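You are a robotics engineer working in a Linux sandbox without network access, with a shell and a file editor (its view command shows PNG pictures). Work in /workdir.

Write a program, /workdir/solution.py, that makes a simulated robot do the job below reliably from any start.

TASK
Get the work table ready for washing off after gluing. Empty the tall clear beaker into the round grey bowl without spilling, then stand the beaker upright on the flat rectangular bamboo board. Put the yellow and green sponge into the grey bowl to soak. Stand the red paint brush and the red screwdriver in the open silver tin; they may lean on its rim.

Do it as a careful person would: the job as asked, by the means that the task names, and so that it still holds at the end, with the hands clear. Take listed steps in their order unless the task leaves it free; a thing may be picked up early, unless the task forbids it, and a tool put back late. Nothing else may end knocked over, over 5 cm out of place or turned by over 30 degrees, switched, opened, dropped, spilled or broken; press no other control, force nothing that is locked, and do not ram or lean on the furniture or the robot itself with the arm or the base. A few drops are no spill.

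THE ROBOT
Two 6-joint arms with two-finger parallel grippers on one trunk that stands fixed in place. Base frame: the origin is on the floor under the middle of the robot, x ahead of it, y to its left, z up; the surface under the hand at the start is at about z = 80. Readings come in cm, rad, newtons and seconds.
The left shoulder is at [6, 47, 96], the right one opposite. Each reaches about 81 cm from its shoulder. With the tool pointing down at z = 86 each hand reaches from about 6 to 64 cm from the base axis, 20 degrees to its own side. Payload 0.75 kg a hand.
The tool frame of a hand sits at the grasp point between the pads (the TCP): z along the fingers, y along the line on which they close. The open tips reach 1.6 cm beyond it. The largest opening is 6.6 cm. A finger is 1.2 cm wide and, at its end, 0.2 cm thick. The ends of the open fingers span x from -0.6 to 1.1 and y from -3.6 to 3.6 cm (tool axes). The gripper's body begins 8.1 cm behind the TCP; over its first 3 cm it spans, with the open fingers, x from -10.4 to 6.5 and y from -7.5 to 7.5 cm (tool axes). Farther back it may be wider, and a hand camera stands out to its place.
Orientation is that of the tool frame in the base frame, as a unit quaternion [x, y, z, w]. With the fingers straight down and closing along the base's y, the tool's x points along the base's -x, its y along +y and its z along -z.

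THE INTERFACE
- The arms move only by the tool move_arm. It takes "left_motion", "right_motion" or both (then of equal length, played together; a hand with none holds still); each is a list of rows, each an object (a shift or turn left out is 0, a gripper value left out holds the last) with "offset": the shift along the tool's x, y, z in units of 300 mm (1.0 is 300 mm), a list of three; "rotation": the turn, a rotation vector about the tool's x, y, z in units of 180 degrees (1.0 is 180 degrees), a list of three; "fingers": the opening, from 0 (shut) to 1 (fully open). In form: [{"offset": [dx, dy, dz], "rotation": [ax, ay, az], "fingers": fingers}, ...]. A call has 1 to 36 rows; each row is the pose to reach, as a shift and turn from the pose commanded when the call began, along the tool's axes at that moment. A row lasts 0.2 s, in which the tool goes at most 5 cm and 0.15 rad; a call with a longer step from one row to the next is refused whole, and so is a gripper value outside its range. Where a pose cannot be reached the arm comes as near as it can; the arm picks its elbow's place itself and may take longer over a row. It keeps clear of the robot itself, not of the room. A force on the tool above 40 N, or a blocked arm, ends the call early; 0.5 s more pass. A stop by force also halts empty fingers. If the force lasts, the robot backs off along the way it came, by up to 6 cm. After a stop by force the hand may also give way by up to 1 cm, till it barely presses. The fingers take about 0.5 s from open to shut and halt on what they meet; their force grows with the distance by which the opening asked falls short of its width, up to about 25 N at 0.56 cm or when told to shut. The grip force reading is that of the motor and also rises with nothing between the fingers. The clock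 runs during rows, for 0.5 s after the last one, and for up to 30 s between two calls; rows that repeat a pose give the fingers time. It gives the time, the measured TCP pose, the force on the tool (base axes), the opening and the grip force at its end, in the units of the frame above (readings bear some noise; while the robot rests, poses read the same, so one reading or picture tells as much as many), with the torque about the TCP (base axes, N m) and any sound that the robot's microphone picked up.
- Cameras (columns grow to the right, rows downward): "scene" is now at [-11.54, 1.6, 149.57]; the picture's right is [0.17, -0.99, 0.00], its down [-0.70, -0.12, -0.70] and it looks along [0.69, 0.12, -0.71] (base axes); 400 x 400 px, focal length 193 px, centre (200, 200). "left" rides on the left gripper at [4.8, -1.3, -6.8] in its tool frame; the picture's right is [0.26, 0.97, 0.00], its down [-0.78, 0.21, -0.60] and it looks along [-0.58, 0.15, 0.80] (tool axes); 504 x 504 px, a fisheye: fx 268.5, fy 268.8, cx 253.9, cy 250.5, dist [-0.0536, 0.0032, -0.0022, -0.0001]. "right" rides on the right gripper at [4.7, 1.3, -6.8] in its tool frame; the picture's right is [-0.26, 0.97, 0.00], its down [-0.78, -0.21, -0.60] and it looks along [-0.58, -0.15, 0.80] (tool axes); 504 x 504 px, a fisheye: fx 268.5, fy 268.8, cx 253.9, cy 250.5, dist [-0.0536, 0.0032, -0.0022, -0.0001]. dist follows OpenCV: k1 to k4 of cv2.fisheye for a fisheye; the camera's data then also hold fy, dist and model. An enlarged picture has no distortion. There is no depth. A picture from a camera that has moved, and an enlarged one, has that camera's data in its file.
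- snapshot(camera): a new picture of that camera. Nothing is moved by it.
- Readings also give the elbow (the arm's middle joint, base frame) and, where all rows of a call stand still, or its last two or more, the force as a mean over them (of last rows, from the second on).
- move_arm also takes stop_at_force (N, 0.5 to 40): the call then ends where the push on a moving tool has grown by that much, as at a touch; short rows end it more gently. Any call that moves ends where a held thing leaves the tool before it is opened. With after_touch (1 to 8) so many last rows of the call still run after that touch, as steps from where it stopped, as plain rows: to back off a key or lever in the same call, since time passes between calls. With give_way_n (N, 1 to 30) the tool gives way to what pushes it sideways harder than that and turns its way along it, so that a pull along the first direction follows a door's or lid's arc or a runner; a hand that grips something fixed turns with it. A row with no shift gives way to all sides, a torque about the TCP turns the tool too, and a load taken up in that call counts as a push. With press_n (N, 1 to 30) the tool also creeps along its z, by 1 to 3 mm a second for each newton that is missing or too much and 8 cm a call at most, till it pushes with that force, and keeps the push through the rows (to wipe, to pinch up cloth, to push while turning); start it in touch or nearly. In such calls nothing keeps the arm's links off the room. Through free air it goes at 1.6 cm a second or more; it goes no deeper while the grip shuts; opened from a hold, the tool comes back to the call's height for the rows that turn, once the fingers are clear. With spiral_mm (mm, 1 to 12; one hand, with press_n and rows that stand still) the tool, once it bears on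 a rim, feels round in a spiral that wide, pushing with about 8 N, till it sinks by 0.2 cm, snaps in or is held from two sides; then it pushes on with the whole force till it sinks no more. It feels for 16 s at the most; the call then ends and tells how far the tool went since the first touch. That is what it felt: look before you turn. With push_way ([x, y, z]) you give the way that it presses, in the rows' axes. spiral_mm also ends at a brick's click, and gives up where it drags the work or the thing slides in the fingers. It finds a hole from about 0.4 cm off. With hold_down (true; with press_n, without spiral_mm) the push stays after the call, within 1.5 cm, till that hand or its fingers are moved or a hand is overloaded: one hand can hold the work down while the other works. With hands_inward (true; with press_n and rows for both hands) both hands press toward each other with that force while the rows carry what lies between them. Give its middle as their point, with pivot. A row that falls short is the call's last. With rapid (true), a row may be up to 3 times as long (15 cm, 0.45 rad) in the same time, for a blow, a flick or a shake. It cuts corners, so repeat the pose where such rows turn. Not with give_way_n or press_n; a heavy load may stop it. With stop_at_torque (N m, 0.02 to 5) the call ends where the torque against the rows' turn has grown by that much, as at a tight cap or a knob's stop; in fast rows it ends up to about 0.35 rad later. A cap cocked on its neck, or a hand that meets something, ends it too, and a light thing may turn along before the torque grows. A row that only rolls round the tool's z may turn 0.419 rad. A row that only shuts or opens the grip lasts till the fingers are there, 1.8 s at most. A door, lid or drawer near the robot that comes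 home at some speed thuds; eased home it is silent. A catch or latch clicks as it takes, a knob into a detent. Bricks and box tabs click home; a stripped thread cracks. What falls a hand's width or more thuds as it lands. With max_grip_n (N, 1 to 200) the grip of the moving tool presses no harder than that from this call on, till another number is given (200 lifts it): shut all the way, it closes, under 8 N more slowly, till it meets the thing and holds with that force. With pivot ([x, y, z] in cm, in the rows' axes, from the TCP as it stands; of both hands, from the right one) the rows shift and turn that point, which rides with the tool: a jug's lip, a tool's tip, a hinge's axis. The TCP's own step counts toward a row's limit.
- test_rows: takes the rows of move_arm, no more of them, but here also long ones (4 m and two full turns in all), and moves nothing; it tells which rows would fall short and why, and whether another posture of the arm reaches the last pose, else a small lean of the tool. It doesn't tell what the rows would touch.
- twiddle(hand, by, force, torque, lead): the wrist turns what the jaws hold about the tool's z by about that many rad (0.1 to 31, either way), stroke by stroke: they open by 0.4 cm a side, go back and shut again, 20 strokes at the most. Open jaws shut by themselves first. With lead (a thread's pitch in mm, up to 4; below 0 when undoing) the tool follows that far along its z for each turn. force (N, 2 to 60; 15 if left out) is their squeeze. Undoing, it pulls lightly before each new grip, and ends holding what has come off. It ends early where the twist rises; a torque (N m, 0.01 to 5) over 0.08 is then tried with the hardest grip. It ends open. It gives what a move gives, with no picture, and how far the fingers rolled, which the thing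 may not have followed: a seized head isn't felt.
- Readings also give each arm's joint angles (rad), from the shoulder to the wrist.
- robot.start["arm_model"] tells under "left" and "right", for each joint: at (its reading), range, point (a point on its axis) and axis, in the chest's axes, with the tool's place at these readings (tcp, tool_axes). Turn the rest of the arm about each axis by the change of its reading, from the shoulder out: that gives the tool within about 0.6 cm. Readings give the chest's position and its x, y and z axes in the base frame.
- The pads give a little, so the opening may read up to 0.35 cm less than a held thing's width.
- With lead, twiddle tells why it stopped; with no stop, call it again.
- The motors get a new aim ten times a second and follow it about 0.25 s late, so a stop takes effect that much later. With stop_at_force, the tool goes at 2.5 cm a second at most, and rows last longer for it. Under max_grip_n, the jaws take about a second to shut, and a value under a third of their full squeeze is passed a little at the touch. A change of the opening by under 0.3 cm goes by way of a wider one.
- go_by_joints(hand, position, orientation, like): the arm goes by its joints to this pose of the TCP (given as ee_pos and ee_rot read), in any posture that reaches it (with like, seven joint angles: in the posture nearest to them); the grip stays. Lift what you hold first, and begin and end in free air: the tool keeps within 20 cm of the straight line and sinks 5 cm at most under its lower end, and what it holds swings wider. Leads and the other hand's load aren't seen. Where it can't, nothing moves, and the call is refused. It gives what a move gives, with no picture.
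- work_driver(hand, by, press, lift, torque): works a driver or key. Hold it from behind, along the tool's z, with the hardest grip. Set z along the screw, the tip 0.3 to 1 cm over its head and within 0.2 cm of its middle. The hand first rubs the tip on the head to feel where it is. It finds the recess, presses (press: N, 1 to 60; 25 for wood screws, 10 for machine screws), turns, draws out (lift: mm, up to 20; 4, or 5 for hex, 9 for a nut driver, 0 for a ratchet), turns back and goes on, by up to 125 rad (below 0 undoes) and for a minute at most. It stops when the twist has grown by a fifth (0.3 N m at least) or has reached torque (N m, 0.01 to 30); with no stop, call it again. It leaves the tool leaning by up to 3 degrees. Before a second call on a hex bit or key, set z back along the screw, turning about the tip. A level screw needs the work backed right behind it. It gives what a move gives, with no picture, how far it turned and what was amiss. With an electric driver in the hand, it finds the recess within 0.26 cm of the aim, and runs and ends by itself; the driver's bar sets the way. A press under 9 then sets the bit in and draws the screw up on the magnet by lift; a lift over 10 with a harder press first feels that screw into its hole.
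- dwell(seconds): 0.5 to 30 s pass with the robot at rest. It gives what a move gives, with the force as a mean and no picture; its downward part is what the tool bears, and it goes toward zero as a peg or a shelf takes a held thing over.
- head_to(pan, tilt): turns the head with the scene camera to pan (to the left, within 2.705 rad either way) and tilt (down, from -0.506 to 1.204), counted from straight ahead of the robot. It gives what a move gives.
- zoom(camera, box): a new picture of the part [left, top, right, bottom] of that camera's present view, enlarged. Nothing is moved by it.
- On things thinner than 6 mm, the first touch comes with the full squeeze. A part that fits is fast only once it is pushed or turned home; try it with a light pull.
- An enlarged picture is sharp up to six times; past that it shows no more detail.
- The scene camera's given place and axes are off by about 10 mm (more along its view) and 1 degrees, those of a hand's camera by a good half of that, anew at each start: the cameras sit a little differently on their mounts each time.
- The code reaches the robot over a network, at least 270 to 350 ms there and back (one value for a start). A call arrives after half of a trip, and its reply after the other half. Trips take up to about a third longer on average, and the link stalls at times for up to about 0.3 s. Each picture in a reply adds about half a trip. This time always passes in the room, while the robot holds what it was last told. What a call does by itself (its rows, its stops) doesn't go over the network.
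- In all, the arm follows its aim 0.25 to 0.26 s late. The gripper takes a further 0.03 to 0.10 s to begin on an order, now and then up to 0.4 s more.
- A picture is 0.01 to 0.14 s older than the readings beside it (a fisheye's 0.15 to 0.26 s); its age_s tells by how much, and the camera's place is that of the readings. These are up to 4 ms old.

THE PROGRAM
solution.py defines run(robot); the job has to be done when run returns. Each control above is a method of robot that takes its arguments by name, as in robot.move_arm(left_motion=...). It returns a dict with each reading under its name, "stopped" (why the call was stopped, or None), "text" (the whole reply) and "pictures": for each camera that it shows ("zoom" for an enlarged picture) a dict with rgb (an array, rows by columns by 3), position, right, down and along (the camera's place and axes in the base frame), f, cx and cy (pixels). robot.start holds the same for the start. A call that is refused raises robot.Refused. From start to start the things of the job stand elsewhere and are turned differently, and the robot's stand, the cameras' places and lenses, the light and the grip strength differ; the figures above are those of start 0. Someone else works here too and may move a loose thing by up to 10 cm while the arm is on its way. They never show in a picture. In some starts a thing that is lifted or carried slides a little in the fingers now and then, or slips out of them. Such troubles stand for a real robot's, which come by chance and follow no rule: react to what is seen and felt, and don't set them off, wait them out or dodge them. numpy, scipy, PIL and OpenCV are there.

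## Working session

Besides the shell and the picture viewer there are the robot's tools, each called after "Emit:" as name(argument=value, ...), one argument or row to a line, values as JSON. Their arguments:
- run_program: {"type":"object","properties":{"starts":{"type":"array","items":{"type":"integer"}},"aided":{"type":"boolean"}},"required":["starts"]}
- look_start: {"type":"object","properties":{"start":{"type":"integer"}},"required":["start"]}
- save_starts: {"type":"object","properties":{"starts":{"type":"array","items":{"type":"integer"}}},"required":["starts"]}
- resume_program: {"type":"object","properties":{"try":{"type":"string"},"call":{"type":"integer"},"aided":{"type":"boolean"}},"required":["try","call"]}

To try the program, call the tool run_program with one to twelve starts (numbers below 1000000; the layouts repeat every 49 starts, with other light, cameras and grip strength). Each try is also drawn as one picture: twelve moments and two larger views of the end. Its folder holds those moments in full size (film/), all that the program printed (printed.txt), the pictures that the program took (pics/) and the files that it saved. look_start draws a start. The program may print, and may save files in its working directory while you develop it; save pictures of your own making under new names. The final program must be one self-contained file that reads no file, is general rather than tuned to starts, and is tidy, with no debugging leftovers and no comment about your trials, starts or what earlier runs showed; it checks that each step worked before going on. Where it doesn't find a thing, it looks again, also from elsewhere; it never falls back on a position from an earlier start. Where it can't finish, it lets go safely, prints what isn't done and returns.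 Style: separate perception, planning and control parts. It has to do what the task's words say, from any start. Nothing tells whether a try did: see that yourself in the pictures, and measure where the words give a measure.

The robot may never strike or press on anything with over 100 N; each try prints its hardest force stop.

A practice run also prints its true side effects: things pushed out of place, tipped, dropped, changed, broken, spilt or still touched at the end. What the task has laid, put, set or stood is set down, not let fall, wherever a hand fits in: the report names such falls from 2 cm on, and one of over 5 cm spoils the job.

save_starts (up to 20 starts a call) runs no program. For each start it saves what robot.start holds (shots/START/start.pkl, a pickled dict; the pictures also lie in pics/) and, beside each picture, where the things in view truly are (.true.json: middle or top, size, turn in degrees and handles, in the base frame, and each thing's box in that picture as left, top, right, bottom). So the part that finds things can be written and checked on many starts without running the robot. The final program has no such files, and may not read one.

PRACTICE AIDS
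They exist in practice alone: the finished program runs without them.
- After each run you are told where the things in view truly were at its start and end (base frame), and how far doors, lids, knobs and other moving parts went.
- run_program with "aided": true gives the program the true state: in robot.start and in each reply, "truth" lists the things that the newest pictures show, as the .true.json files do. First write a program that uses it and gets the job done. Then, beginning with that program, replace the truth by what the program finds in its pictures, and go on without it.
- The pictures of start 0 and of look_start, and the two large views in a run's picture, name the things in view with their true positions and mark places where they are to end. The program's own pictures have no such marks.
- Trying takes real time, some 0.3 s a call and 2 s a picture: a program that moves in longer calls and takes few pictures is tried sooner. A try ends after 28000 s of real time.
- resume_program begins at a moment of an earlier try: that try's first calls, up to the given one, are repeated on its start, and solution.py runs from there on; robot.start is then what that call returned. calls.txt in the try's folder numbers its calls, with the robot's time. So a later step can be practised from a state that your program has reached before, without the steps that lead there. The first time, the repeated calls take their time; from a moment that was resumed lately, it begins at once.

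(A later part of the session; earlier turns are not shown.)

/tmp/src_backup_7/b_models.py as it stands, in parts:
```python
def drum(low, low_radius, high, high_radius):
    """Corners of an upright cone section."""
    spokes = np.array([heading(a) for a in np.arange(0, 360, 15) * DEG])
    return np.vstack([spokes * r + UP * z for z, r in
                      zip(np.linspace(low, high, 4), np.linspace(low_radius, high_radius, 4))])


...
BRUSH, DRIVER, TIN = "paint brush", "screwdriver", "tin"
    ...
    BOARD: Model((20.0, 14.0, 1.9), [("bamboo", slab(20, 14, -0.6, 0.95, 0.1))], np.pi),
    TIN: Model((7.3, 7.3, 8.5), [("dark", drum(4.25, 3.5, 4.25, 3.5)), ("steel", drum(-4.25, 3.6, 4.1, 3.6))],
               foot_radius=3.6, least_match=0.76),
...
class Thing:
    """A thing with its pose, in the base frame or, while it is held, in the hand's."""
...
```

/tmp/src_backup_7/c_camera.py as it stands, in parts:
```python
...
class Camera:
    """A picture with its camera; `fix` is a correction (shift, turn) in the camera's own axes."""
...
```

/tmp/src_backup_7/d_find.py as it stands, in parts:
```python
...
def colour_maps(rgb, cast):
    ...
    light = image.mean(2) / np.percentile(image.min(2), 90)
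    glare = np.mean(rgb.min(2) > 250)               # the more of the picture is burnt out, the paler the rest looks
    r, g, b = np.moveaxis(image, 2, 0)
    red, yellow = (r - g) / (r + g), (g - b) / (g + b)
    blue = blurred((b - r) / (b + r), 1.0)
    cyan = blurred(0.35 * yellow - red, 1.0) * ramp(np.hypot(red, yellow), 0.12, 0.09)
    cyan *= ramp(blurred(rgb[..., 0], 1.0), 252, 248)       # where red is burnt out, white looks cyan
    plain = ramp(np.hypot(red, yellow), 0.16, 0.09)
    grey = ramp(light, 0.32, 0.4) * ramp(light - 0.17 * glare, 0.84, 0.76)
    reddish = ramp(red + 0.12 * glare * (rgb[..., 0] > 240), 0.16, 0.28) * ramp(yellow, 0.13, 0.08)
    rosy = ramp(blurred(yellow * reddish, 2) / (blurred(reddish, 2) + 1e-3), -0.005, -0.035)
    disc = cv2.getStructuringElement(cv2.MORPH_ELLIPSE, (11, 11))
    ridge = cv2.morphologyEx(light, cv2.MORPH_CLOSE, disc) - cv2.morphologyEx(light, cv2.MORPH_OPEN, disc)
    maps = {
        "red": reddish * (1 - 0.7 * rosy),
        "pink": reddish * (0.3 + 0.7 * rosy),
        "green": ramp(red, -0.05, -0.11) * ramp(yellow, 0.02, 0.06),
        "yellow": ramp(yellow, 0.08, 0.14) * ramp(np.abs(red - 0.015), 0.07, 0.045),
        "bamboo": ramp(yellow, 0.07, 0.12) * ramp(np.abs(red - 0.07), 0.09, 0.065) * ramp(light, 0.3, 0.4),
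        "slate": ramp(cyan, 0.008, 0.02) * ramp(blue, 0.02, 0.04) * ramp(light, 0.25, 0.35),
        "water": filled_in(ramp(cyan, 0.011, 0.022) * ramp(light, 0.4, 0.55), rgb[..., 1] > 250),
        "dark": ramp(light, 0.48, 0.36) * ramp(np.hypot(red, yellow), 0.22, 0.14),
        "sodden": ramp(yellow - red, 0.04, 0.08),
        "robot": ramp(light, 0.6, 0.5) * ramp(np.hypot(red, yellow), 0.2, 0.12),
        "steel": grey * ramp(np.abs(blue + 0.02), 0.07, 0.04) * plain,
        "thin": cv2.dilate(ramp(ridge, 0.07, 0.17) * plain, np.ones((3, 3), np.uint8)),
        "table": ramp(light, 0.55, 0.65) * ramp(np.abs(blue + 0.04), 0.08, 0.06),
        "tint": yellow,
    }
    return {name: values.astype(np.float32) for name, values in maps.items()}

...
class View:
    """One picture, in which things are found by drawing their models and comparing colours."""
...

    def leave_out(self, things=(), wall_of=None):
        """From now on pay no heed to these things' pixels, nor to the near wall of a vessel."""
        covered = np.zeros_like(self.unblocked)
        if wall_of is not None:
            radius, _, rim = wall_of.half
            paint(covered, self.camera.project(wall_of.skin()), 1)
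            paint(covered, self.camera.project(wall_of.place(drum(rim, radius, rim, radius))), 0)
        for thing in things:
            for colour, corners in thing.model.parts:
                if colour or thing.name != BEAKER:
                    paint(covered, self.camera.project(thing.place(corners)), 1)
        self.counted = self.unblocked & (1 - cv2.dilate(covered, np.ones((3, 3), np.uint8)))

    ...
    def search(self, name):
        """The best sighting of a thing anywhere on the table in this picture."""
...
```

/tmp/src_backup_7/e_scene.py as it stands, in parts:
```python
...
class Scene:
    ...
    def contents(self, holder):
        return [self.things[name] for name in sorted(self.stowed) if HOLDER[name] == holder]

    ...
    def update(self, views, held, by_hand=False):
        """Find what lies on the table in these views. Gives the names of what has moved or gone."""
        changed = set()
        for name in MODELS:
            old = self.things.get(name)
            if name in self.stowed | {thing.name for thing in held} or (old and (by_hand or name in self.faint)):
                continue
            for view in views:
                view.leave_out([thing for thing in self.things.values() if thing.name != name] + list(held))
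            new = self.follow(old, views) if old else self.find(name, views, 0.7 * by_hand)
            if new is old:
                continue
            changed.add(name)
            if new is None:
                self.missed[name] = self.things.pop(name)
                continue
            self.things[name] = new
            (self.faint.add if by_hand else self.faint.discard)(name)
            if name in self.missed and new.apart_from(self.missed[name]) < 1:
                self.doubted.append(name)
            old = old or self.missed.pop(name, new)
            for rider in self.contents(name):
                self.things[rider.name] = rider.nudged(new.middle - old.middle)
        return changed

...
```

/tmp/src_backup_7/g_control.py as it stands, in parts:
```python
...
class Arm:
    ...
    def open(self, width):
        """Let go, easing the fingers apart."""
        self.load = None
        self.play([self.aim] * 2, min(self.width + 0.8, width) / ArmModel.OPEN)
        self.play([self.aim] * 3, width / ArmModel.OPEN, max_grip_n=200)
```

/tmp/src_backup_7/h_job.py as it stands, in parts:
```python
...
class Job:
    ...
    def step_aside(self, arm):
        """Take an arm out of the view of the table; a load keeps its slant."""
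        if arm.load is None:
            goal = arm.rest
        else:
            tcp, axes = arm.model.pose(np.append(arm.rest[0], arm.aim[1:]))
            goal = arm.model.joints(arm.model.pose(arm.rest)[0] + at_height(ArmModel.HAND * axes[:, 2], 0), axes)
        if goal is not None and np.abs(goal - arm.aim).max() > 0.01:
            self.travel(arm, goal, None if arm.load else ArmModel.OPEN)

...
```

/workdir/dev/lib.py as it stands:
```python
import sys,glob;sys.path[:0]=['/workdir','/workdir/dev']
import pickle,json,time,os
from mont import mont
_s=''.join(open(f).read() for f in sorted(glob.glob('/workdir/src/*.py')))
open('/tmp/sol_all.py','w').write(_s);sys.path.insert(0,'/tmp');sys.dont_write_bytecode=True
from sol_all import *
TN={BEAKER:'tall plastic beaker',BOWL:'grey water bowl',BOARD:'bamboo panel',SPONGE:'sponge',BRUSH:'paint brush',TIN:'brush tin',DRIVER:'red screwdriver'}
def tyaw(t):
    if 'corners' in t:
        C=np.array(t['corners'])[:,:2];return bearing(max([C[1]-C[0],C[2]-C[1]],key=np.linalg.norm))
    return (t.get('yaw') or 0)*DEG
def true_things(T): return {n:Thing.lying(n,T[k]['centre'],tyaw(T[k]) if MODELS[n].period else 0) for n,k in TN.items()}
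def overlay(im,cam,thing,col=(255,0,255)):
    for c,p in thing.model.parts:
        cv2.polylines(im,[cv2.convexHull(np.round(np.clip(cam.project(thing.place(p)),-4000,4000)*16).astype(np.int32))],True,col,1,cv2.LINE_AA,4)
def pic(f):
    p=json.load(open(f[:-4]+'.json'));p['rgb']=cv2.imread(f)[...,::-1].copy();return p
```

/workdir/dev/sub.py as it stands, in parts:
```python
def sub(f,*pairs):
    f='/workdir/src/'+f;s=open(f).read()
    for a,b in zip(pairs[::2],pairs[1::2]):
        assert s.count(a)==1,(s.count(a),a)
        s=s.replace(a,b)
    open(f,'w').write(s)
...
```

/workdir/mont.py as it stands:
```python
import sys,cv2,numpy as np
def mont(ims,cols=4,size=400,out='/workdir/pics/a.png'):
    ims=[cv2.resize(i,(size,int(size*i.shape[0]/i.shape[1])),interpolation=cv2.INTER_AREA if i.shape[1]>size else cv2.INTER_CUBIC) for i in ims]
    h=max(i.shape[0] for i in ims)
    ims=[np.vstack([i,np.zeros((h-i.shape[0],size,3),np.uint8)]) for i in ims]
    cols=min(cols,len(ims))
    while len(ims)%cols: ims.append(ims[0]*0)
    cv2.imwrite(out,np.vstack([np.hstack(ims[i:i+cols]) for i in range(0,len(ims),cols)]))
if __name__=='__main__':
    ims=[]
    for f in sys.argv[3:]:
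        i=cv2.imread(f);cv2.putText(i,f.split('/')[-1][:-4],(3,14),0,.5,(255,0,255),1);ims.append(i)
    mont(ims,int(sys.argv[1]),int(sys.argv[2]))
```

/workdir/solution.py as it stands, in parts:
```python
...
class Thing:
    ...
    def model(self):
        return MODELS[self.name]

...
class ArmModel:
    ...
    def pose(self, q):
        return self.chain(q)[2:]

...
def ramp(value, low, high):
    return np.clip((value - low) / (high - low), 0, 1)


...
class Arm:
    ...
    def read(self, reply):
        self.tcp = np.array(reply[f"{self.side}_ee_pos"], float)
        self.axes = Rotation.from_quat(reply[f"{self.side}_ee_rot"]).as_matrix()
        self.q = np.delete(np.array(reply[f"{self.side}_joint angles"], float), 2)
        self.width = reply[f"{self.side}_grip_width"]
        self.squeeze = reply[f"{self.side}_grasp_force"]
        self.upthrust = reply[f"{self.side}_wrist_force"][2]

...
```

View /workdir/pics/a.png

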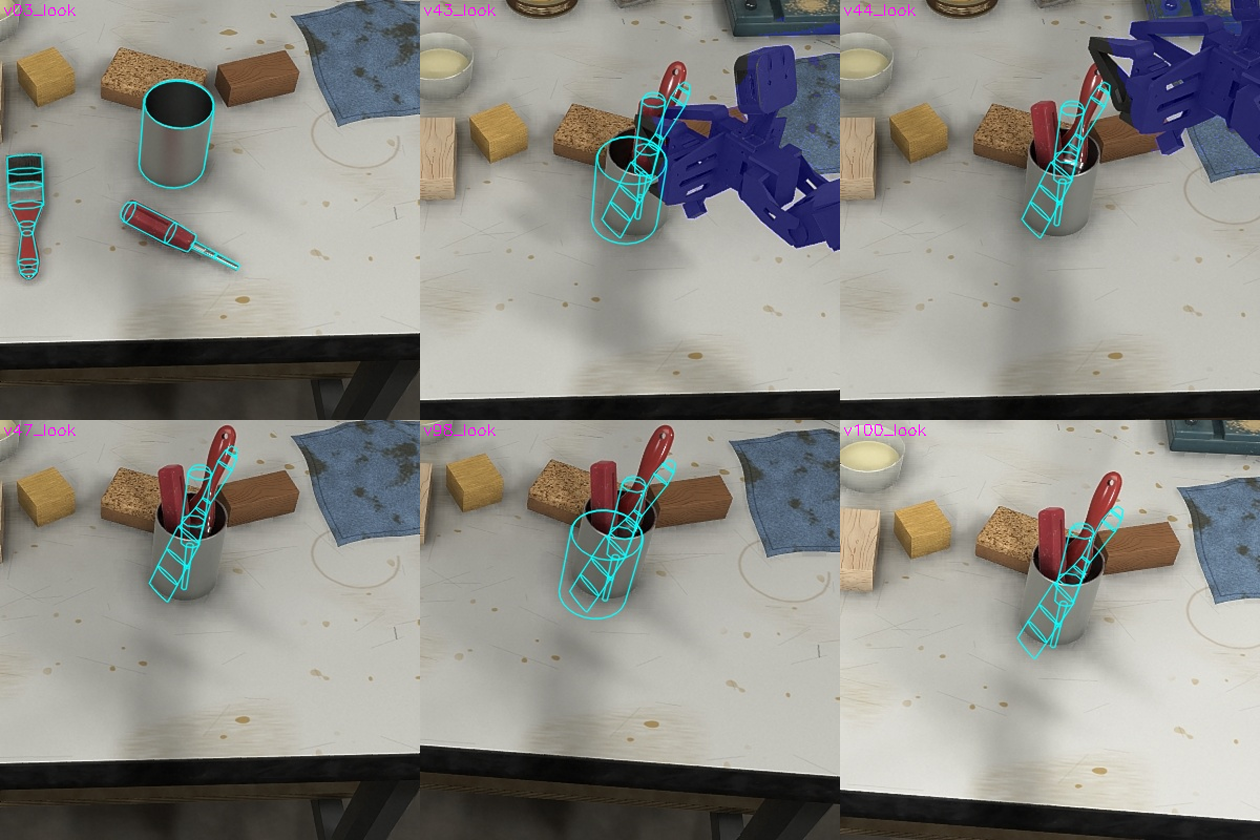

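```bash
cd /workdir; grep -l "('tin', None)" runs/05[4-9]_*/trace.txt runs/060_*/trace.txt; grep -c "weak tin" runs/05[4-9]_*/trace.txt runs/060_*/trace.txt | grep -v ':0'; cat > dev/t30.py <<'E'
from lib import *
import gzip
np.set_printoptions(precision=1,suppress=True,linewidth=150)
def load(f):
    d=pickle.load(gzip.open(f));cd,cast,ub,cn=d['views'][0]
    c=Camera.__new__(Camera);c.__dict__.update(cd);v=View(c,cast);v.unblocked=ub;v.counted=ub
    return v,Thing(*d['tin'])
for r in sorted(glob.glob('runs/059_*')+glob.glob('runs/060_*')):
    out=[]
    for f in sorted(glob.glob(r+'/d*_tin.pkz'),key=lambda f:int(f.split('/d')[-1].split('_')[0]))[::2]:
        v,tin=load(f)
        a=v.search(TIN)
        v.colours['dark']=np.max([v.colours[k] for k in('dark','red','pink')],axis=0)
        b=v.search(TIN)
        out.append(' '.join('%.2f %s'%(s.match,(s.thing.middle-tin.middle)[:2] if s.thing else None) for s in (a,b)))
    print(r[-4:],' | '.join(out),flush=True)
E
python3 dev/t30.py
```

```text
runs/060_start3271/trace.txt
runs/060_start3271/trace.txt:4
3082 0.81 [0.1 0.1] 0.92 [0.1 0.1] | 0.63 [0.3 0.2] 0.87 [0.5 0.2]
3084 0.83 [0. 0.] 0.93 [0. 0.] | 0.00 None 0.88 [0.6 0.5]
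3200 0.91 [-0. -0.] 0.96 [-0.  0.] | 0.00 None 0.85 [ 0.1 -0. ]
3201 0.82 [0. 0.] 0.93 [0.1 0. ] | 0.69 [0.6 0.5] 0.91 [0.7 0.6]
3202 0.75 [ 0.1 -0. ] 0.85 [ 0.1 -0. ] | 0.66 [0.5 0.4] 0.88 [0.6 0.4]
3203 0.80 [0.  0.1] 0.91 [0.1 0. ] | 0.00 None 0.89 [0.7 0.5]
3204 0.78 [0. 0.] 0.89 [ 0. -0.] | 0.66 [0.6 0.4] 0.89 [0.7 0.4]
3205 0.80 [-0. -0.] 0.91 [0.2 0. ] | 0.72 [0.3 0.2] 0.91 [0.4 0.2]
3206 0.80 [0.  0.1] 0.92 [0.1 0.1] | 0.00 None 0.88 [0.7 0.5]
3207 0.80 [0.2 0.1] 0.91 [0.2 0.1] | 0.70 [0.5 0.3] 0.91 [0.6 0.3]
3208 0.80 [0. 0.] 0.91 [ 0.2 -0. ] | 0.67 [0.5 0.4] 0.90 [0.7 0.4]
3209 0.82 [ 0. -0.] 0.93 [ 0.1 -0. ] | 0.65 [0.7 0.6] 0.90 [0.8 0.6]
3084 0.82 [-0. -0.] 0.93 [0. 0.] | 0.69 [0.6 0.5] 0.90 [0.7 0.5]
3243 0.81 [0.1 0. ] 0.91 [0.2 0. ] | 0.68 [0.2 0.1] 0.90 [0.2 0.1]
3245 0.76 [-0.1  0. ] 0.88 [-0.  0.] | 0.65 [0.5 0.4] 0.89 [0.5 0.4]
3246 0.83 [0.1 0.1] 0.93 [0.1 0.1] | 0.00 None 0.87 [0.4 0.4]
3247 0.92 [ 0.1 -0. ] 0.95 [0.1 0. ] | 0.00 None 0.87 [0.1 0. ]
3249 0.80 [-0. -0.] 0.91 [ 0.2 -0. ] | 0.71 [ 0.  -0.1] 0.91 [ 0.2 -0.1]
3257 0.82 [-0.1 -0.1] 0.92 [ 0.  -0.1] | 0.66 [0.6 0.5] 0.89 [0.9 0.6]
3268 0.78 [0.1 0. ] 0.90 [0.2 0. ] | 0.71 [0.7 0.2] 0.90 [0.9 0.3]
3271 0.80 [ 0.2 -0.1] 0.91 [ 0.2 -0.1] | 0.00 None 0.86 [ 2.9 -0.8]
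3273 0.84 [0.2 0. ] 0.94 [0.2 0. ] | 0.68 [0.5 0.5] 0.90 [0.6 0.6]
3278 0.77 [ 0.1 -0. ] 0.89 [ 0.1 -0. ] | 0.69 [0.5 0.2] 0.89 [0.8 0.2]
3282 0.84 [0.  0.1] 0.94 [0.  0.1] | 0.63 [0.4 0.7] 0.87 [0.5 0.7]
```

```bash
cd /workdir/dev && python3 - <<'EOF'
from sub import *
sub('b_models.py','[("dark", drum(4.25, 3.5, 4.25, 3.5))','[("mouth", drum(4.25, 3.5, 4.25, 3.5))')
sub('d_find.py','''    grey = ramp(light, 0.32, 0.4)''','''    dark = ramp(light, 0.48, 0.36) * ramp(np.hypot(red, yellow), 0.22, 0.14)
    grey = ramp(light, 0.32, 0.4)''',
'''        "dark": ramp(light, 0.48, 0.36) * ramp(np.hypot(red, yellow), 0.22, 0.14),
''','''        "dark": dark,
        "mouth": dark,
''',
'''    def leave_out(self, things=(), wall_of=None):''','''    def allow_for_handles(self):
        """From now on let the tools' red pass for the dark mouth of the tin."""
        self.colours["mouth"] = np.max([self.colours[colour] for colour in ("dark", "red", "pink")], axis=0)

    def leave_out(self, things=(), wall_of=None):''')
sub('e_scene.py','''        changed = set()
''','''        if self.contents(TIN):
            for view in views:
                view.allow_for_handles()
        changed = set()
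''')
EOF
cd ..; ./build.sh final; awk 'length>120{print FILENAME": "FNR": "length}' solution.py; python3 - <<'E'
import ast,re,collections
src=open('solution.py').read();t=ast.parse(src)
words=collections.Counter(re.findall(r'[A-Za-z_]\w*',src))
names=set()
for n in ast.walk(t):
    if isinstance(n,(ast.FunctionDef,ast.ClassDef)): names.add(n.name)
    elif isinstance(n,ast.Name) and isinstance(n.ctx,ast.Store): names.add(n.id)
    elif isinstance(n,ast.Attribute) and isinstance(n.ctx,ast.Store): names.add(n.attr)
    elif isinstance(n,ast.alias): names.add(n.asname or n.name)
loads=collections.Counter([n.id for n in ast.walk(t) if isinstance(n,ast.Name) and isinstance(n.ctx,ast.Load)]+[n.attr for n in ast.walk(t) if isinstance(n,ast.Attribute) and isinstance(n.ctx,ast.Load)])
print('never read:',sorted(n for n in names if not loads[n]))
import builtins
args={a.arg for n in ast.walk(t) if isinstance(n,ast.arguments) for a in n.args+n.kwonlyargs+[x for x in (n.vararg,n.kwarg) if x]}|{n.name for n in ast.walk(t) if isinstance(n,ast.ExceptHandler)}
print('undefined:',sorted({n.id for n in ast.walk(t) if isinstance(n,ast.Name) and isinstance(n.ctx,ast.Load)}-names-args-set(dir(builtins))))
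for f in ast.walk(t):
    if isinstance(f,ast.FunctionDef):
        L={n.id for n in ast.walk(f) if isinstance(n,ast.Name) and isinstance(n.ctx,ast.Load)}
        S={n.id for n in ast.walk(f) if isinstance(n,ast.Name) and isinstance(n.ctx,ast.Store)}|{a.arg for a in f.args.args}
        if S-L-{'_','self','cls'}: print(f.name,S-L-{'_','self','cls'})
E
grep -n "open(\|print(\|import " solution.py; grep -n -i "trial\|earlier run\|start [0-9]\|debug\|truth" solution.py
```

```text
1854 solution.py
never read: ['_', '__init__', '__missing__']
undefined: []
step_aside {'tcp'}
6:import time
7:from collections import namedtuple
8:from dataclasses import dataclass, field, replace
9:from functools import partial
10:from itertools import combinations, product
12:import cv2
13:import numpy as np
14:from scipy.optimize import least_squares
15:from scipy.spatial.transform import Rotation
1463:    def open(self, width):
1708:        arm.open(plan.width)
1814:                arm.open(0.0 if scraping else grip_on(arm.load).gape if arm.load else loose)
1825:            print(f"Trouble: {trouble}.")
1850:        print("Not done: " + "; ".join(title for title, _ in steps) + "." if steps else "The job is done.")
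```

```bash
cd /workdir/dev && python3 - <<'EOF'
from sub import *
sub('h_job.py','tcp, axes = arm.model.pose(np.append(arm.rest[0], arm.aim[1:]))','_, axes = arm.model.pose(np.append(arm.rest[0], arm.aim[1:]))')
EOF
cd ..; ./build.sh final; cp -r src /tmp/src_backup_8; md5sum solution.py
```

```text
1854 solution.py
d50dd64bb9ac3de7d97bcb7658130f9c  solution.py
```

Emit:
run_program(
  starts=[4018,4019,4020,4021,4022,4023,4024,4025,4026,4028,4032,4043],
)

```text
start 4018: the program ran to its end; ended at 331 s after 174 calls; force stops 0; side effects: none; picture: runs/061_start4018/film.png
truly, at the start (base frame, cm): tall plastic beaker middle [40.8, 30.7, 86.0], turned -91.0 degrees; grey water bowl middle [55.0, 30.0, 83.0], turned -90.0 degrees; bamboo panel middle [38.3, 47.9, 80.9], turned -96.0 degrees; sponge middle [40.1, 19.5, 81.6]; paint brush middle [45.4, -6.9, 80.6], turned 2.0 degrees; brush tin middle [51.3, 10.6, 84.2], turned 75.0 degrees; red screwdriver middle [50.1, -29.6, 81.1], turned -86.0 degrees
truly, at the end (base frame, cm): tall plastic beaker middle [38.0, 47.7, 87.9], turned -68.0 degrees; grey water bowl middle [55.0, 30.0, 83.0], turned -90.0 degrees; bamboo panel middle [38.3, 47.9, 80.9], turned -96.0 degrees; sponge middle [54.5, 29.0, 82.0]; paint brush middle [53.3, 12.8, 87.9], turned -132.0 degrees; brush tin middle [51.7, 11.0, 84.2], turned 76.0 degrees; red screwdriver middle [51.3, 11.1, 86.5], turned -124.0 degrees
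truly, parts that move: green trigger clamp jaw slides from 0 (shut) to 150 (open) mm: 120 at the start, 120 to 120 on the way, 120 at the end; green trigger clamp trigger turns from 0 (shut) to 22 (open) degrees: -0 at the start, -0 to -0 on the way, -0 at the end; green trigger clamp release button slides from 0 (shut) to 5 (open) mm: -0 at the start, -0 to -0 on the way, -0 at the end; front parallel clamp handle turns from -2880 (shut) to 2880 (open) degrees: 0 at the start, 0 to 0 on the way, 0 at the end; front parallel clamp release button slides from 0 (shut) to 5 (open) mm: -0 at the start, -0 to -0 on the way, -0 at the end; long trigger clamp jaw slides from 0 (shut) to 610 (open) mm: 444.8 at the start, 444.8 to 444.8 on the way, 444.8 at the end; front parallel clamp jaw slides from 0 (shut) to 600 (open) mm: 444.9 at the start, 444.9 to 444.9 on the way, 444.9 at the end; side parallel clamp jaw slides from 0 (shut) to 660 (open) mm: 626.3 at the start, 626.3 to 626.3 on the way, 626.3 at the end
The job is done.

start 4019: the program ran to its end; ended at 368 s after 198 calls; force stops 0; side effects: none; picture: runs/061_start4019/film.png
truly, at the start (base frame, cm): tall plastic beaker middle [35.1, 22.3, 86.0], turned 43.0 degrees; grey water bowl middle [55.0, 25.0, 83.0], turned -90.0 degrees; bamboo panel middle [48.0, 42.5, 80.9], turned -174.0 degrees; sponge middle [41.1, 4.8, 81.6]; paint brush middle [32.2, -21.2, 80.6], turned -87.0 degrees; brush tin middle [51.4, -15.2, 84.2], turned 57.0 degrees; red screwdriver middle [42.7, -28.1, 81.1], turned -56.0 degrees
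truly, at the end (base frame, cm): tall plastic beaker middle [47.7, 42.0, 87.9], turned 83.0 degrees; grey water bowl middle [55.0, 25.0, 83.0], turned -90.0 degrees; bamboo panel middle [48.0, 42.5, 80.9], turned -173.0 degrees; sponge middle [54.8, 24.9, 82.0]; paint brush middle [53.4, -13.1, 87.5], turned -130.0 degrees; brush tin middle [52.0, -14.7, 84.2], turned 57.0 degrees; red screwdriver middle [52.4, -15.6, 86.5], turned -167.0 degrees; front parallel clamp handle middle [31.3, 67.7, 84.4], turned to 0.0 degrees (shut -2880.0, open 2880.0)
truly, parts that move: front parallel clamp handle turns from -2880 (shut) to 2880 (open) degrees: 0 at the start, 0 to 0 on the way, 0 at the end; green trigger clamp jaw slides from 0 (shut) to 150 (open) mm: 120 at the start, 120 to 120 on the way, 120 at the end; green trigger clamp trigger turns from 0 (shut) to 22 (open) degrees: -0 at the start, -0 to -0 on the way, -0 at the end; green trigger clamp release button slides from 0 (shut) to 5 (open) mm: -0 at the start, -0 to -0 on the way, -0 at the end
Trouble: the screwdriver is no longer between the fingers.
The job is done.

start 4020: the program ran to its end; ended at 349 s after 183 calls; force stops 0; side effects: none; picture: runs/061_start4020/film.png
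truly, at the start (base frame, cm): tall plastic beaker middle [39.0, 8.4, 86.0], turned 87.0 degrees; grey water bowl middle [60.0, 25.0, 83.0], turned -90.0 degrees; bamboo panel middle [41.6, 30.0, 80.9], turned -87.0 degrees; sponge middle [54.6, 7.5, 81.6]; paint brush middle [50.1, -7.9, 80.6], turned -7.0 degrees; brush tin middle [58.2, -17.2, 84.2], turned 177.0 degrees; grey sander stand middle [76.8, 176.6, 37.5], turned -90.0 degrees; red screwdriver middle [40.0, -28.5, 81.1], turned -139.0 degrees
truly, at the end (base frame, cm): tall plastic beaker middle [41.0, 29.5, 87.9], turned -154.0 degrees; grey water bowl middle [60.0, 25.0, 83.0], turned -90.0 degrees; bamboo panel middle [41.6, 30.0, 80.9], turned -87.0 degrees; sponge middle [60.3, 24.6, 82.0]; paint brush middle [61.1, -15.3, 87.9], turned -148.0 degrees; brush tin middle [59.1, -16.7, 84.2], turned 177.0 degrees; grey sander stand middle [76.8, 176.6, 37.5], turned -90.0 degrees; red screwdriver middle [59.4, -17.4, 86.5], turned -163.0 degrees
truly, parts that move: long trigger clamp jaw slides from 0 (shut) to 610 (open) mm: 444.8 at the start, 444.8 to 444.8 on the way, 444.8 at the end; green trigger clamp jaw slides from 0 (shut) to 150 (open) mm: 120 at the start, 120 to 120 on the way, 120 at the end; green trigger clamp release button slides from 0 (shut) to 5 (open) mm: -0 at the start, -0 to -0 on the way, -0 at the end; green trigger clamp trigger turns from 0 (shut) to 22 (open) degrees: -0 at the start, -0 to -0 on the way, -0 at the end; front parallel clamp handle turns from -2880 (shut) to 2880 (open) degrees: 0 at the start, 0 to 0 on the way, 0 at the end
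The job is done.

start 4021: the program ran to its end; ended at 326 s after 177 calls; force stops 0; side effects: none; picture: runs/061_start4021/film.png
truly, at the start (base frame, cm): tall plastic beaker middle [42.7, 27.4, 86.0], turned -136.0 degrees; grey water bowl middle [60.0, 30.0, 83.0], turned -90.0 degrees; bamboo panel middle [48.0, 45.0, 80.9], turned 0.0 degrees; sponge middle [47.9, 9.8, 81.6]; paint brush middle [42.5, -6.8, 80.6], turned 17.0 degrees; brush tin middle [56.3, -7.5, 84.2], turned -2.0 degrees; red screwdriver middle [44.6, -27.8, 81.1], turned -89.0 degrees
truly, at the end (base frame, cm): tall plastic beaker middle [47.8, 45.0, 87.9], turned -117.0 degrees; grey water bowl middle [60.0, 30.0, 83.0], turned -90.0 degrees; bamboo panel middle [48.0, 45.0, 80.9], turned 0.0 degrees; sponge middle [60.3, 29.7, 82.0]; paint brush middle [58.5, -5.7, 87.9], turned -140.0 degrees; brush tin middle [56.6, -7.3, 84.2], turned -2.0 degrees; grey sander stand middle [76.7, 181.6, 37.5], turned -90.0 degrees; red screwdriver middle [56.7, -7.5, 86.6], turned -148.0 degrees
truly, parts that move: green trigger clamp jaw slides from 0 (shut) to 150 (open) mm: 120 at the start, 120 to 120 on the way, 120 at the end; green trigger clamp trigger turns from 0 (shut) to 22 (open) degrees: -0 at the start, -0 to -0 on the way, -0 at the end; green trigger clamp release button slides from 0 (shut) to 5 (open) mm: -0 at the start, -0 to -0 on the way, -0 at the end; front parallel clamp handle turns from -2880 (shut) to 2880 (open) degrees: 0 at the start, 0 to 0 on the way, 0 at the end; front parallel clamp release button slides from 0 (shut) to 5 (open) mm: -0 at the start, -0 to -0 on the way, -0 at the end
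The job is done.

start 4022: the program ran to its end; ended at 406 s after 216 calls; force stops 0; side effects: none; picture: runs/061_start4022/film.png
truly, at the start (base frame, cm): tall plastic beaker middle [39.8, 25.2, 86.0], turned -71.0 degrees; grey water bowl middle [60.0, 25.0, 83.0], turned -90.0 degrees; bamboo panel middle [47.8, 43.3, 80.9], turned 163.0 degrees; sponge middle [55.6, 5.1, 81.6]; paint brush middle [45.0, -9.9, 80.6], turned 77.0 degrees; brush tin middle [56.8, -6.2, 84.2], turned 130.0 degrees; grey sander stand middle [76.7, 176.6, 37.5], turned -90.0 degrees; red screwdriver middle [56.6, -23.5, 81.1], turned -59.0 degrees
truly, at the end (base frame, cm): tall plastic beaker middle [47.7, 43.6, 87.9], turned -47.0 degrees; grey water bowl middle [60.0, 25.0, 83.0], turned -90.0 degrees; bamboo panel middle [47.8, 43.3, 80.9], turned 163.0 degrees; sponge middle [60.7, 26.0, 82.0]; paint brush middle [59.4, -4.0, 87.9], turned -136.0 degrees; brush tin middle [57.5, -5.7, 84.2], turned 131.0 degrees; grey sander stand middle [76.7, 176.6, 37.5], turned -90.0 degrees; red screwdriver middle [58.1, -6.4, 86.5], turned -158.0 degrees; long trigger clamp release button middle [31.3, 71.7, 108.1], slid to -0.0 (shut 0.0, open 0.5); long trigger clamp jaw middle [31.3, 77.9, 107.8], slid to 44.48 (shut 0.0, open 61.0); front parallel clamp handle middle [36.3, 67.7, 84.4], turned to 0.0 degrees (shut -2880.0, open 2880.0)
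truly, parts that move: long trigger clamp trigger turns from 0 (shut) to 22 (open) degrees: -0 at the start, -0 to -0 on the way, -0 at the end; long trigger clamp jaw slides from 0 (shut) to 610 (open) mm: 444.8 at the start, 444.8 to 444.8 on the way, 444.8 at the end; front parallel clamp handle turns from -2880 (shut) to 2880 (open) degrees: 0 at the start, 0 to 0 on the way, 0 at the end; long trigger clamp release button slides from 0 (shut) to 5 (open) mm: -0 at the start, -0 to -0 on the way, -0 at the end; green trigger clamp jaw slides from 0 (shut) to 150 (open) mm: 120 at the start, 120 to 120 on the way, 120 at the end; green trigger clamp trigger turns from 0 (shut) to 22 (open) degrees: -0 at the start, -0 to -0 on the way, -0 at the end; green trigger clamp release button slides from 0 (shut) to 5 (open) mm: -0 at the start, -0 to -0 on the way, -0 at the end; front parallel clamp release button slides from 0 (shut) to 5 (open) mm: -0 at the start, -0 to -0 on the way, -0 at the end
Trouble: the screwdriver is no longer between the fingers.
The job is done.

start 4023: the program ran to its end; ended at 341 s after 178 calls; force stops 0; side effects: none; picture: runs/061_start4023/film.png
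truly, at the start (base frame, cm): tall plastic beaker middle [36.6, 18.1, 86.0], turned 112.0 degrees; grey water bowl middle [55.0, 25.0, 83.0], turned -90.0 degrees; bamboo panel middle [39.7, 43.5, 80.9], turned -10.0 degrees; sponge middle [41.7, 6.1, 81.6]; paint brush middle [34.7, -18.9, 80.6], turned -79.0 degrees; brush tin middle [51.6, -10.5, 84.2], turned 14.0 degrees; red screwdriver middle [46.7, -27.0, 81.1], turned -139.0 degrees
truly, at the end (base frame, cm): tall plastic beaker middle [39.6, 44.1, 87.9], turned 133.0 degrees; grey water bowl middle [55.0, 25.0, 83.0], turned -90.0 degrees; bamboo panel middle [39.7, 43.5, 80.9], turned -10.0 degrees; sponge middle [55.0, 25.4, 82.0]; paint brush middle [54.3, -8.8, 87.7], turned -148.0 degrees; brush tin middle [52.3, -10.0, 84.2], turned 13.0 degrees; red screwdriver middle [51.9, -10.1, 86.7], turned -139.0 degrees; front parallel clamp handle middle [31.3, 67.7, 84.4], turned to 0.0 degrees (shut -2880.0, open 2880.0)
truly, parts that move: front parallel clamp handle turns from -2880 (shut) to 2880 (open) degrees: 0 at the start, 0 to 0 on the way, 0 at the end; green trigger clamp jaw slides from 0 (shut) to 150 (open) mm: 120 at the start, 120 to 120 on the way, 120 at the end; green trigger clamp trigger turns from 0 (shut) to 22 (open) degrees: -0 at the start, -0 to -0 on the way, -0 at the end; green trigger clamp release button slides from 0 (shut) to 5 (open) mm: -0 at the start, -0 to -0 on the way, -0 at the end; front parallel clamp release button slides from 0 (shut) to 5 (open) mm: -0 at the start, -0 to -0 on the way, -0 at the end; front parallel clamp jaw slides from 0 (shut) to 600 (open) mm: 444.9 at the start, 444.9 to 444.9 on the way, 444.9 at the end
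The job is done.

start 4024: the program ran to its end; ended at 338 s after 172 calls; force stops 0; side effects: none; picture: runs/061_start4024/film.png
truly, at the start (base frame, cm): tall plastic beaker middle [38.3, 21.5, 86.0], turned 151.0 degrees; grey water bowl middle [55.0, 25.0, 83.0], turned -90.0 degrees; bamboo panel middle [43.0, 40.0, 80.9], turned 0.0 degrees; sponge middle [45.3, 7.0, 81.6]; paint brush middle [38.9, -11.7, 80.6], turned 42.0 degrees; brush tin middle [53.2, -4.5, 84.2], turned 83.0 degrees; red screwdriver middle [48.4, -25.1, 81.1], turned 32.0 degrees; maple glue block middle [62.0, 5.0, 81.6], turned 0.0 degrees
truly, at the end (base frame, cm): tall plastic beaker middle [42.7, 39.8, 87.9], turned 178.0 degrees; grey water bowl middle [55.0, 25.0, 83.0], turned -90.0 degrees; bamboo panel middle [43.0, 40.0, 80.9], turned 0.0 degrees; sponge middle [55.3, 25.5, 82.0]; paint brush middle [55.4, -2.8, 88.0], turned -143.0 degrees; brush tin middle [53.5, -4.3, 84.2], turned 83.0 degrees; red screwdriver middle [53.3, -4.2, 86.5], turned -141.0 degrees; front parallel clamp handle middle [31.3, 67.7, 84.4], turned to 0.0 degrees (shut -2880.0, open 2880.0)
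truly, parts that move: long trigger clamp jaw slides from 0 (shut) to 610 (open) mm: 444.8 at the start, 444.8 to 444.8 on the way, 444.8 at the end; front parallel clamp handle turns from -2880 (shut) to 2880 (open) degrees: 0 at the start, 0 to 0 on the way, 0 at the end; green trigger clamp jaw slides from 0 (shut) to 150 (open) mm: 120 at the start, 120 to 120 on the way, 120 at the end; green trigger clamp trigger turns from 0 (shut) to 22 (open) degrees: -0 at the start, -0 to -0 on the way, -0 at the end; green trigger clamp release button slides from 0 (shut) to 5 (open) mm: -0 at the start, -0 to -0 on the way, -0 at the end; front parallel clamp release button slides from 0 (shut) to 5 (open) mm: -0 at the start, -0 to -0 on the way, -0 at the end
The job is done.

start 4025: the program ran to its end; ended at 347 s after 178 calls; force stops 0; side effects: none; picture: runs/061_start4025/film.png
truly, at the start (base frame, cm): tall plastic beaker middle [35.9, 23.9, 86.0], turned -21.0 degrees; grey water bowl middle [55.0, 25.0, 83.0], turned -90.0 degrees; bamboo panel middle [40.8, 44.8, 80.9], turned -160.0 degrees; sponge middle [45.7, 3.9, 81.6]; paint brush middle [37.4, -9.6, 80.6], turned -160.0 degrees; brush tin middle [53.3, -12.2, 84.2], turned -100.0 degrees; grey sander stand middle [71.7, 176.6, 37.5], turned -90.0 degrees; red screwdriver middle [46.1, -29.3, 81.1], turned -52.0 degrees; maple glue block middle [62.0, 5.0, 81.6], turned 0.0 degrees
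truly, at the end (base frame, cm): tall plastic beaker middle [40.8, 45.4, 87.9], turned 7.0 degrees; grey water bowl middle [55.0, 25.0, 83.0], turned -90.0 degrees; bamboo panel middle [40.8, 44.8, 80.9], turned -160.0 degrees; sponge middle [54.9, 24.9, 82.0]; paint brush middle [55.6, -10.2, 88.0], turned -139.0 degrees; brush tin middle [53.7, -11.9, 84.2], turned -99.0 degrees; red screwdriver middle [54.0, -12.3, 86.5], turned -154.0 degrees; front parallel clamp handle middle [31.3, 67.7, 84.4], turned to 0.0 degrees (shut -2880.0, open 2880.0)
truly, parts that move: long trigger clamp trigger turns from 0 (shut) to 22 (open) degrees: -0 at the start, -0 to -0 on the way, -0 at the end; long trigger clamp jaw slides from 0 (shut) to 610 (open) mm: 444.8 at the start, 444.8 to 444.8 on the way, 444.8 at the end; front parallel clamp handle turns from -2880 (shut) to 2880 (open) degrees: 0 at the start, 0 to 0 on the way, 0 at the end; green trigger clamp jaw slides from 0 (shut) to 150 (open) mm: 120 at the start, 120 to 120 on the way, 120 at the end; green trigger clamp trigger turns from 0 (shut) to 22 (open) degrees: -0 at the start, -0 to -0 on the way, -0 at the end; green trigger clamp release button slides from 0 (shut) to 5 (open) mm: -0 at the start, -0 to -0 on the way, -0 at the end; front parallel clamp release button slides from 0 (shut) to 5 (open) mm: -0 at the start, -0 to -0 on the way, -0 at the end; front parallel clamp jaw slides from 0 (shut) to 600 (open) mm: 444.9 at the start, 444.9 to 444.9 on the way, 444.9 at the end
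The job is done.

start 4026: the program ran to its end; ended at 334 s after 176 calls; force stops 0; side effects: none; picture: runs/061_start4026/film.png
truly, at the start (base frame, cm): tall plastic beaker middle [42.8, 23.8, 86.0], turned 8.0 degrees; grey water bowl middle [60.0, 30.0, 83.0], turned -90.0 degrees; bamboo panel middle [48.6, 49.7, 80.9], turned -14.0 degrees; sponge middle [43.9, 9.2, 81.6]; paint brush middle [45.1, -7.9, 80.6], turned -125.0 degrees; brush tin middle [57.6, -3.2, 84.2], turned -162.0 degrees; red screwdriver middle [53.6, -22.0, 81.1], turned -27.0 degrees
truly, at the end (base frame, cm): tall plastic beaker middle [48.5, 50.1, 87.9], turned 33.0 degrees; grey water bowl middle [60.0, 30.0, 83.0], turned -90.0 degrees; bamboo panel middle [48.6, 49.7, 80.9], turned -14.0 degrees; sponge middle [59.8, 29.0, 82.0]; paint brush middle [60.0, -1.3, 87.9], turned -141.0 degrees; brush tin middle [58.1, -2.8, 84.2], turned -162.0 degrees; red screwdriver middle [58.2, -3.1, 86.6], turned -140.0 degrees
truly, parts that move: long trigger clamp trigger turns from 0 (shut) to 22 (open) degrees: -0 at the start, -0 to -0 on the way, -0 at the end; green trigger clamp jaw slides from 0 (shut) to 150 (open) mm: 120 at the start, 120 to 120 on the way, 120 at the end; green trigger clamp trigger turns from 0 (shut) to 22 (open) degrees: -0 at the start, -0 to -0 on the way, -0 at the end; green trigger clamp release button slides from 0 (shut) to 5 (open) mm: -0 at the start, -0 to -0 on the way, -0 at the end; front parallel clamp handle turns from -2880 (shut) to 2880 (open) degrees: 0 at the start, 0 to 0 on the way, 0 at the end; front parallel clamp release button slides from 0 (shut) to 5 (open) mm: -0 at the start, -0 to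 -0 on the way, -0 at the end; long trigger clamp jaw slides from 0 (shut) to 610 (open) mm: 444.8 at the start, 444.8 to 444.8 on the way, 444.8 at the end
The job is done.

start 4028: the program ran to its end; ended at 486 s after 268 calls; force stops 0; side effects: none; picture: runs/061_start4028/film.png
truly, at the start (base frame, cm): tall plastic beaker middle [34.8, 15.6, 86.0], turned 34.0 degrees; grey water bowl middle [55.0, 20.0, 83.0], turned -90.0 degrees; bamboo panel middle [39.1, 38.2, 80.9], turned -4.0 degrees; sponge middle [41.5, 3.7, 81.6]; paint brush middle [35.9, -22.8, 80.6], turned -112.0 degrees; brush tin middle [50.5, -11.7, 84.2], turned -43.0 degrees; red screwdriver middle [49.0, -25.4, 81.1], turned -55.0 degrees; short walnut brace middle [65.0, -32.0, 81.5], turned -74.0 degrees; blue shop rag middle [70.1, -49.3, 80.1], its own corners [[58.3, -40.7, 80.1], [60.9, -60.0, 80.1], [80.4, -57.5, 80.2], [77.9, -38.3, 80.2]], 100% lying open
truly, at the end (base frame, cm): tall plastic beaker middle [39.4, 38.0, 87.9], turned 70.0 degrees; grey water bowl middle [55.0, 20.0, 83.0], turned -90.0 degrees; bamboo panel middle [39.1, 38.2, 80.9], turned -4.0 degrees; sponge middle [55.7, 20.7, 82.0]; paint brush middle [52.8, -12.9, 87.7], turned 149.0 degrees; brush tin middle [50.9, -11.8, 84.2], turned -41.0 degrees; red screwdriver middle [50.8, -10.8, 86.4], turned -158.0 degrees; front parallel clamp handle middle [31.3, 62.7, 84.4], turned to 0.0 degrees (shut -2880.0, open 2880.0); side parallel clamp jaw middle [22.0, 72.3, 88.6], slid to 62.63 (shut 0.0, open 66.0)
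truly, parts that move: front parallel clamp handle turns from -2880 (shut) to 2880 (open) degrees: 0 at the start, 0 to 0 on the way, 0 at the end; front parallel clamp release button slides from 0 (shut) to 5 (open) mm: -0 at the start, -0 to -0 on the way, -0 at the end; side parallel clamp jaw slides from 0 (shut) to 660 (open) mm: 626.3 at the start, 626.3 to 626.3 on the way, 626.3 at the end; green trigger clamp jaw slides from 0 (shut) to 150 (open) mm: 120 at the start, 120 to 120 on the way, 120 at the end; green trigger clamp trigger turns from 0 (shut) to 22 (open) degrees: -0 at the start, -0 to -0 on the way, -0 at the end; green trigger clamp release button slides from 0 (shut) to 5 (open) mm: -0 at the start, -0 to -0 on the way, -0 at the end; front parallel clamp jaw slides from 0 (shut) to 600 (open) mm: 444.8 at the start, 444.8 to 444.8 on the way, 444.8 at the end
Trouble: the tin can't be reached with the paint brush as it is held.
Trouble: the tin was moved.
The job is done.

start 4032: the program ran to its end; ended at 343 s after 180 calls; force stops 0; side effects: none; picture: runs/061_start4032/film.png
truly, at the start (base frame, cm): tall plastic beaker middle [40.6, 23.2, 86.0], turned -171.0 degrees; grey water bowl middle [60.0, 25.0, 83.0], turned -90.0 degrees; bamboo panel middle [41.9, 42.6, 80.9], turned 98.0 degrees; sponge middle [51.0, 5.9, 81.6]; paint brush middle [45.7, -21.4, 80.6], turned 168.0 degrees; brush tin middle [55.8, -5.5, 84.2], turned 170.0 degrees; grey sander stand middle [76.7, 176.6, 37.5], turned -90.0 degrees; red screwdriver middle [50.7, -33.2, 81.1], turned -127.0 degrees
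truly, at the end (base frame, cm): tall plastic beaker middle [41.7, 42.3, 87.9], turned -153.0 degrees; grey water bowl middle [60.0, 25.0, 83.0], turned -90.0 degrees; bamboo panel middle [41.9, 42.6, 80.9], turned 98.0 degrees; sponge middle [60.6, 25.1, 82.0]; paint brush middle [57.6, -3.6, 87.6], turned -133.0 degrees; brush tin middle [56.1, -5.2, 84.2], turned 170.0 degrees; grey sander stand middle [76.7, 176.6, 37.5], turned -90.0 degrees; red screwdriver middle [56.0, -5.8, 86.7], turned -147.0 degrees; long trigger clamp release button middle [31.3, 71.7, 108.1], slid to -0.0 (shut 0.0, open 0.5); long trigger clamp jaw middle [31.3, 77.9, 107.8], slid to 44.48 (shut 0.0, open 61.0)
truly, parts that move: long trigger clamp trigger turns from 0 (shut) to 22 (open) degrees: -0 at the start, -0 to -0 on the way, -0 at the end; long trigger clamp jaw slides from 0 (shut) to 610 (open) mm: 444.8 at the start, 444.8 to 444.8 on the way, 444.8 at the end; front parallel clamp handle turns from -2880 (shut) to 2880 (open) degrees: 0 at the start, 0 to 0 on the way, 0 at the end; long trigger clamp release button slides from 0 (shut) to 5 (open) mm: -0 at the start, -0 to -0 on the way, -0 at the end; green trigger clamp jaw slides from 0 (shut) to 150 (open) mm: 120 at the start, 120 to 120 on the way, 120 at the end; green trigger clamp trigger turns from 0 (shut) to 22 (open) degrees: -0 at the start, -0 to -0 on the way, -0 at the end; green trigger clamp release button slides from 0 (shut) to 5 (open) mm: -0 at the start, -0 to -0 on the way, -0 at the end; front parallel clamp release button slides from 0 (shut) to 5 (open) mm: -0 at the start, -0 to -0 on the way, -0 at the end
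The job is done.

start 4043: the program ran to its end; ended at 383 s after 201 calls; force stops 0; side effects: none; picture: runs/061_start4043/film.png
truly, at the start (base frame, cm): tall plastic beaker middle [39.9, 26.4, 86.0], turned 61.0 degrees; grey water bowl middle [55.0, 30.0, 83.0], turned -90.0 degrees; bamboo panel middle [43.0, 45.0, 80.9], turned 0.0 degrees; sponge middle [33.7, 11.4, 81.6]; paint brush middle [42.4, -4.8, 80.6], turned -18.0 degrees; brush tin middle [50.6, 6.3, 84.2], turned -161.0 degrees; red screwdriver middle [48.7, -18.3, 81.1], turned -59.0 degrees; green trigger clamp middle [68.5, 34.0, 81.7], turned -90.0 degrees; front parallel clamp handle middle [31.3, 72.7, 84.4], turned to 0.0 degrees (shut -2880.0, open 2880.0)
truly, at the end (base frame, cm): tall plastic beaker middle [43.2, 45.2, 87.9], turned 86.0 degrees; grey water bowl middle [55.0, 30.0, 83.0], turned -90.0 degrees; bamboo panel middle [43.0, 45.0, 80.9], turned 0.0 degrees; sponge middle [55.0, 30.0, 82.0]; paint brush middle [53.1, 8.8, 87.7], turned -140.0 degrees; brush tin middle [51.4, 7.3, 84.2], turned -166.0 degrees; red screwdriver middle [50.7, 7.8, 86.6], turned -133.0 degrees
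truly, parts that move: front parallel clamp handle turns from -2880 (shut) to 2880 (open) degrees: 0 at the start, 0 to 0 on the way, 0 at the end; green trigger clamp jaw slides from 0 (shut) to 150 (open) mm: 120 at the start, 120 to 120 on the way, 120 at the end; green trigger clamp trigger turns from 0 (shut) to 22 (open) degrees: -0 at the start, -0 to -0 on the way, -0 at the end; green trigger clamp release button slides from 0 (shut) to 5 (open) mm: -0 at the start, -0 to -0 on the way, -0 at the end; front parallel clamp release button slides from 0 (shut) to 5 (open) mm: -0 at the start, -0 to -0 on the way, -0 at the end
Trouble: the screwdriver is no longer between the fingers.
The job is done.
```

```bash
cd /workdir; md5sum solution.py runs/061_start4018/solution.py; ls runs/061_start4019/pics | tr '\n' ' ' | sed 's/[0-9a-z_]*\.json //g'; echo; for s in 4019 4022 4043 4028; do echo == $s; grep -n -B14 -A1 dwell runs/061_start$s/calls.txt | awk '{printf "%s:%s:%s ", $1,$2,$4}'; echo; done
```

```text
d50dd64bb9ac3de7d97bcb7658130f9c  solution.py
d50dd64bb9ac3de7d97bcb7658130f9c  runs/061_start4018/solution.py
000_left.png 000_right.png 000_scene.png 004_scene.png 005_zoom.png 006_zoom.png 007_zoom.png 008_zoom.png 009_zoom.png 010_zoom.png 013_zoom.png 015_zoom.png 018_zoom.png 028_zoom.png 030_zoom.png 040_zoom.png 045_zoom.png 055_zoom.png 059_zoom.png 060_left.png 062_zoom.png 065_left.png 067_left.png 080_zoom.png 081_zoom.png 086_zoom.png 095_zoom.png 096_zoom.png 100_zoom.png 102_zoom.png 105_zoom.png 119_zoom.png 121_zoom.png 122_zoom.png 124_zoom.png 134_zoom.png 144_zoom.png 145_zoom.png 146_zoom.png 150_zoom.png 152_zoom.png 154_zoom.png 174_zoom.png 175_zoom.png 176_zoom.png 177_zoom.png 180_zoom.png 182_zoom.png 184_zoom.png 199_zoom.png 201_zoom.png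 202_zoom.png 204_zoom.png 213_zoom.png 222_zoom.png 223_zoom.png 224_zoom.png 227_zoom.png 228_zoom.png 229_zoom.png 230_zoom.png 231_zoom.png 
== 4019
125-125:245.3:zoom 126-126:247.6:move_arm 127-127:247.9:zoom 128-128:249.4:move_arm 129-129:250.7:move_arm 130-130:251.9:move_arm 131-131:253.2:move_arm 132-132:254.4:move_arm 133-133:255.7:move_arm 134-134:257.8:move_arm 135-135:259.0:move_arm 136-136:261.4:move_arm 137-137:263.5:move_arm 138-138:267.1:move_arm 139:139:268.5:dwell 140-140:269.5:go_by_joints 
== 4022
143-143:285.0:zoom 144-144:287.4:move_arm 145-145:287.7:zoom 146-146:289.9:move_arm 147-147:290.3:zoom 148-148:291.8:move_arm 149-149:293.3:move_arm 150-150:294.5:move_arm 151-151:295.8:move_arm 152-152:297.1:move_arm 153-153:298.4:move_arm 154-154:300.6:move_arm 155-155:301.9:move_arm 156-156:304.7:move_arm 157:157:306.1:dwell 158-158:307.1:go_by_joints 
== 4043
128-128:254.3:zoom 129-129:256.4:move_arm 130-130:256.9:zoom 131-131:258.5:move_arm 132-132:259.9:move_arm 133-133:261.2:move_arm 134-134:262.4:move_arm 135-135:263.8:move_arm 136-136:265.1:move_arm 137-137:266.4:move_arm 138-138:268.6:move_arm 139-139:269.9:move_arm 140-140:272.3:move_arm 141-141:274.9:move_arm 142:142:276.2:dwell 143-143:277.4:go_by_joints 
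== 4028
103-103:193.4:move_arm 104-104:194.7:move_arm 105-105:195.9:move_arm 106-106:197.2:move_arm 107-107:198.5:move_arm 108-108:200.6:move_arm 109-109:201.8:move_arm 110-110:204.1:move_arm 111-111:206.2:move_arm 112-112:213.3:move_arm 113-113:213.6:zoom 114-114:218.0:move_arm 115-115:218.4:zoom 116-116:218.9:zoom 117:117:222.7:dwell 118-118:224.0:move_arm --:: 167-167:316.5:zoom 168-168:317.2:zoom 169-169:317.8:zoom 170-170:320.9:move_arm 171-171:321.3:zoom 172-172:323.7:move_arm 173-173:325.1:move_arm 174-174:326.6:move_arm 175-175:328.1:move_arm 176-176:329.5:move_arm 177-177:331.0:move_arm 178-178:332.4:move_arm 179-179:332.8:zoom 180-180:337.8:move_arm 181:181:339.2:dwell 182-182:340.4:move_arm 
```

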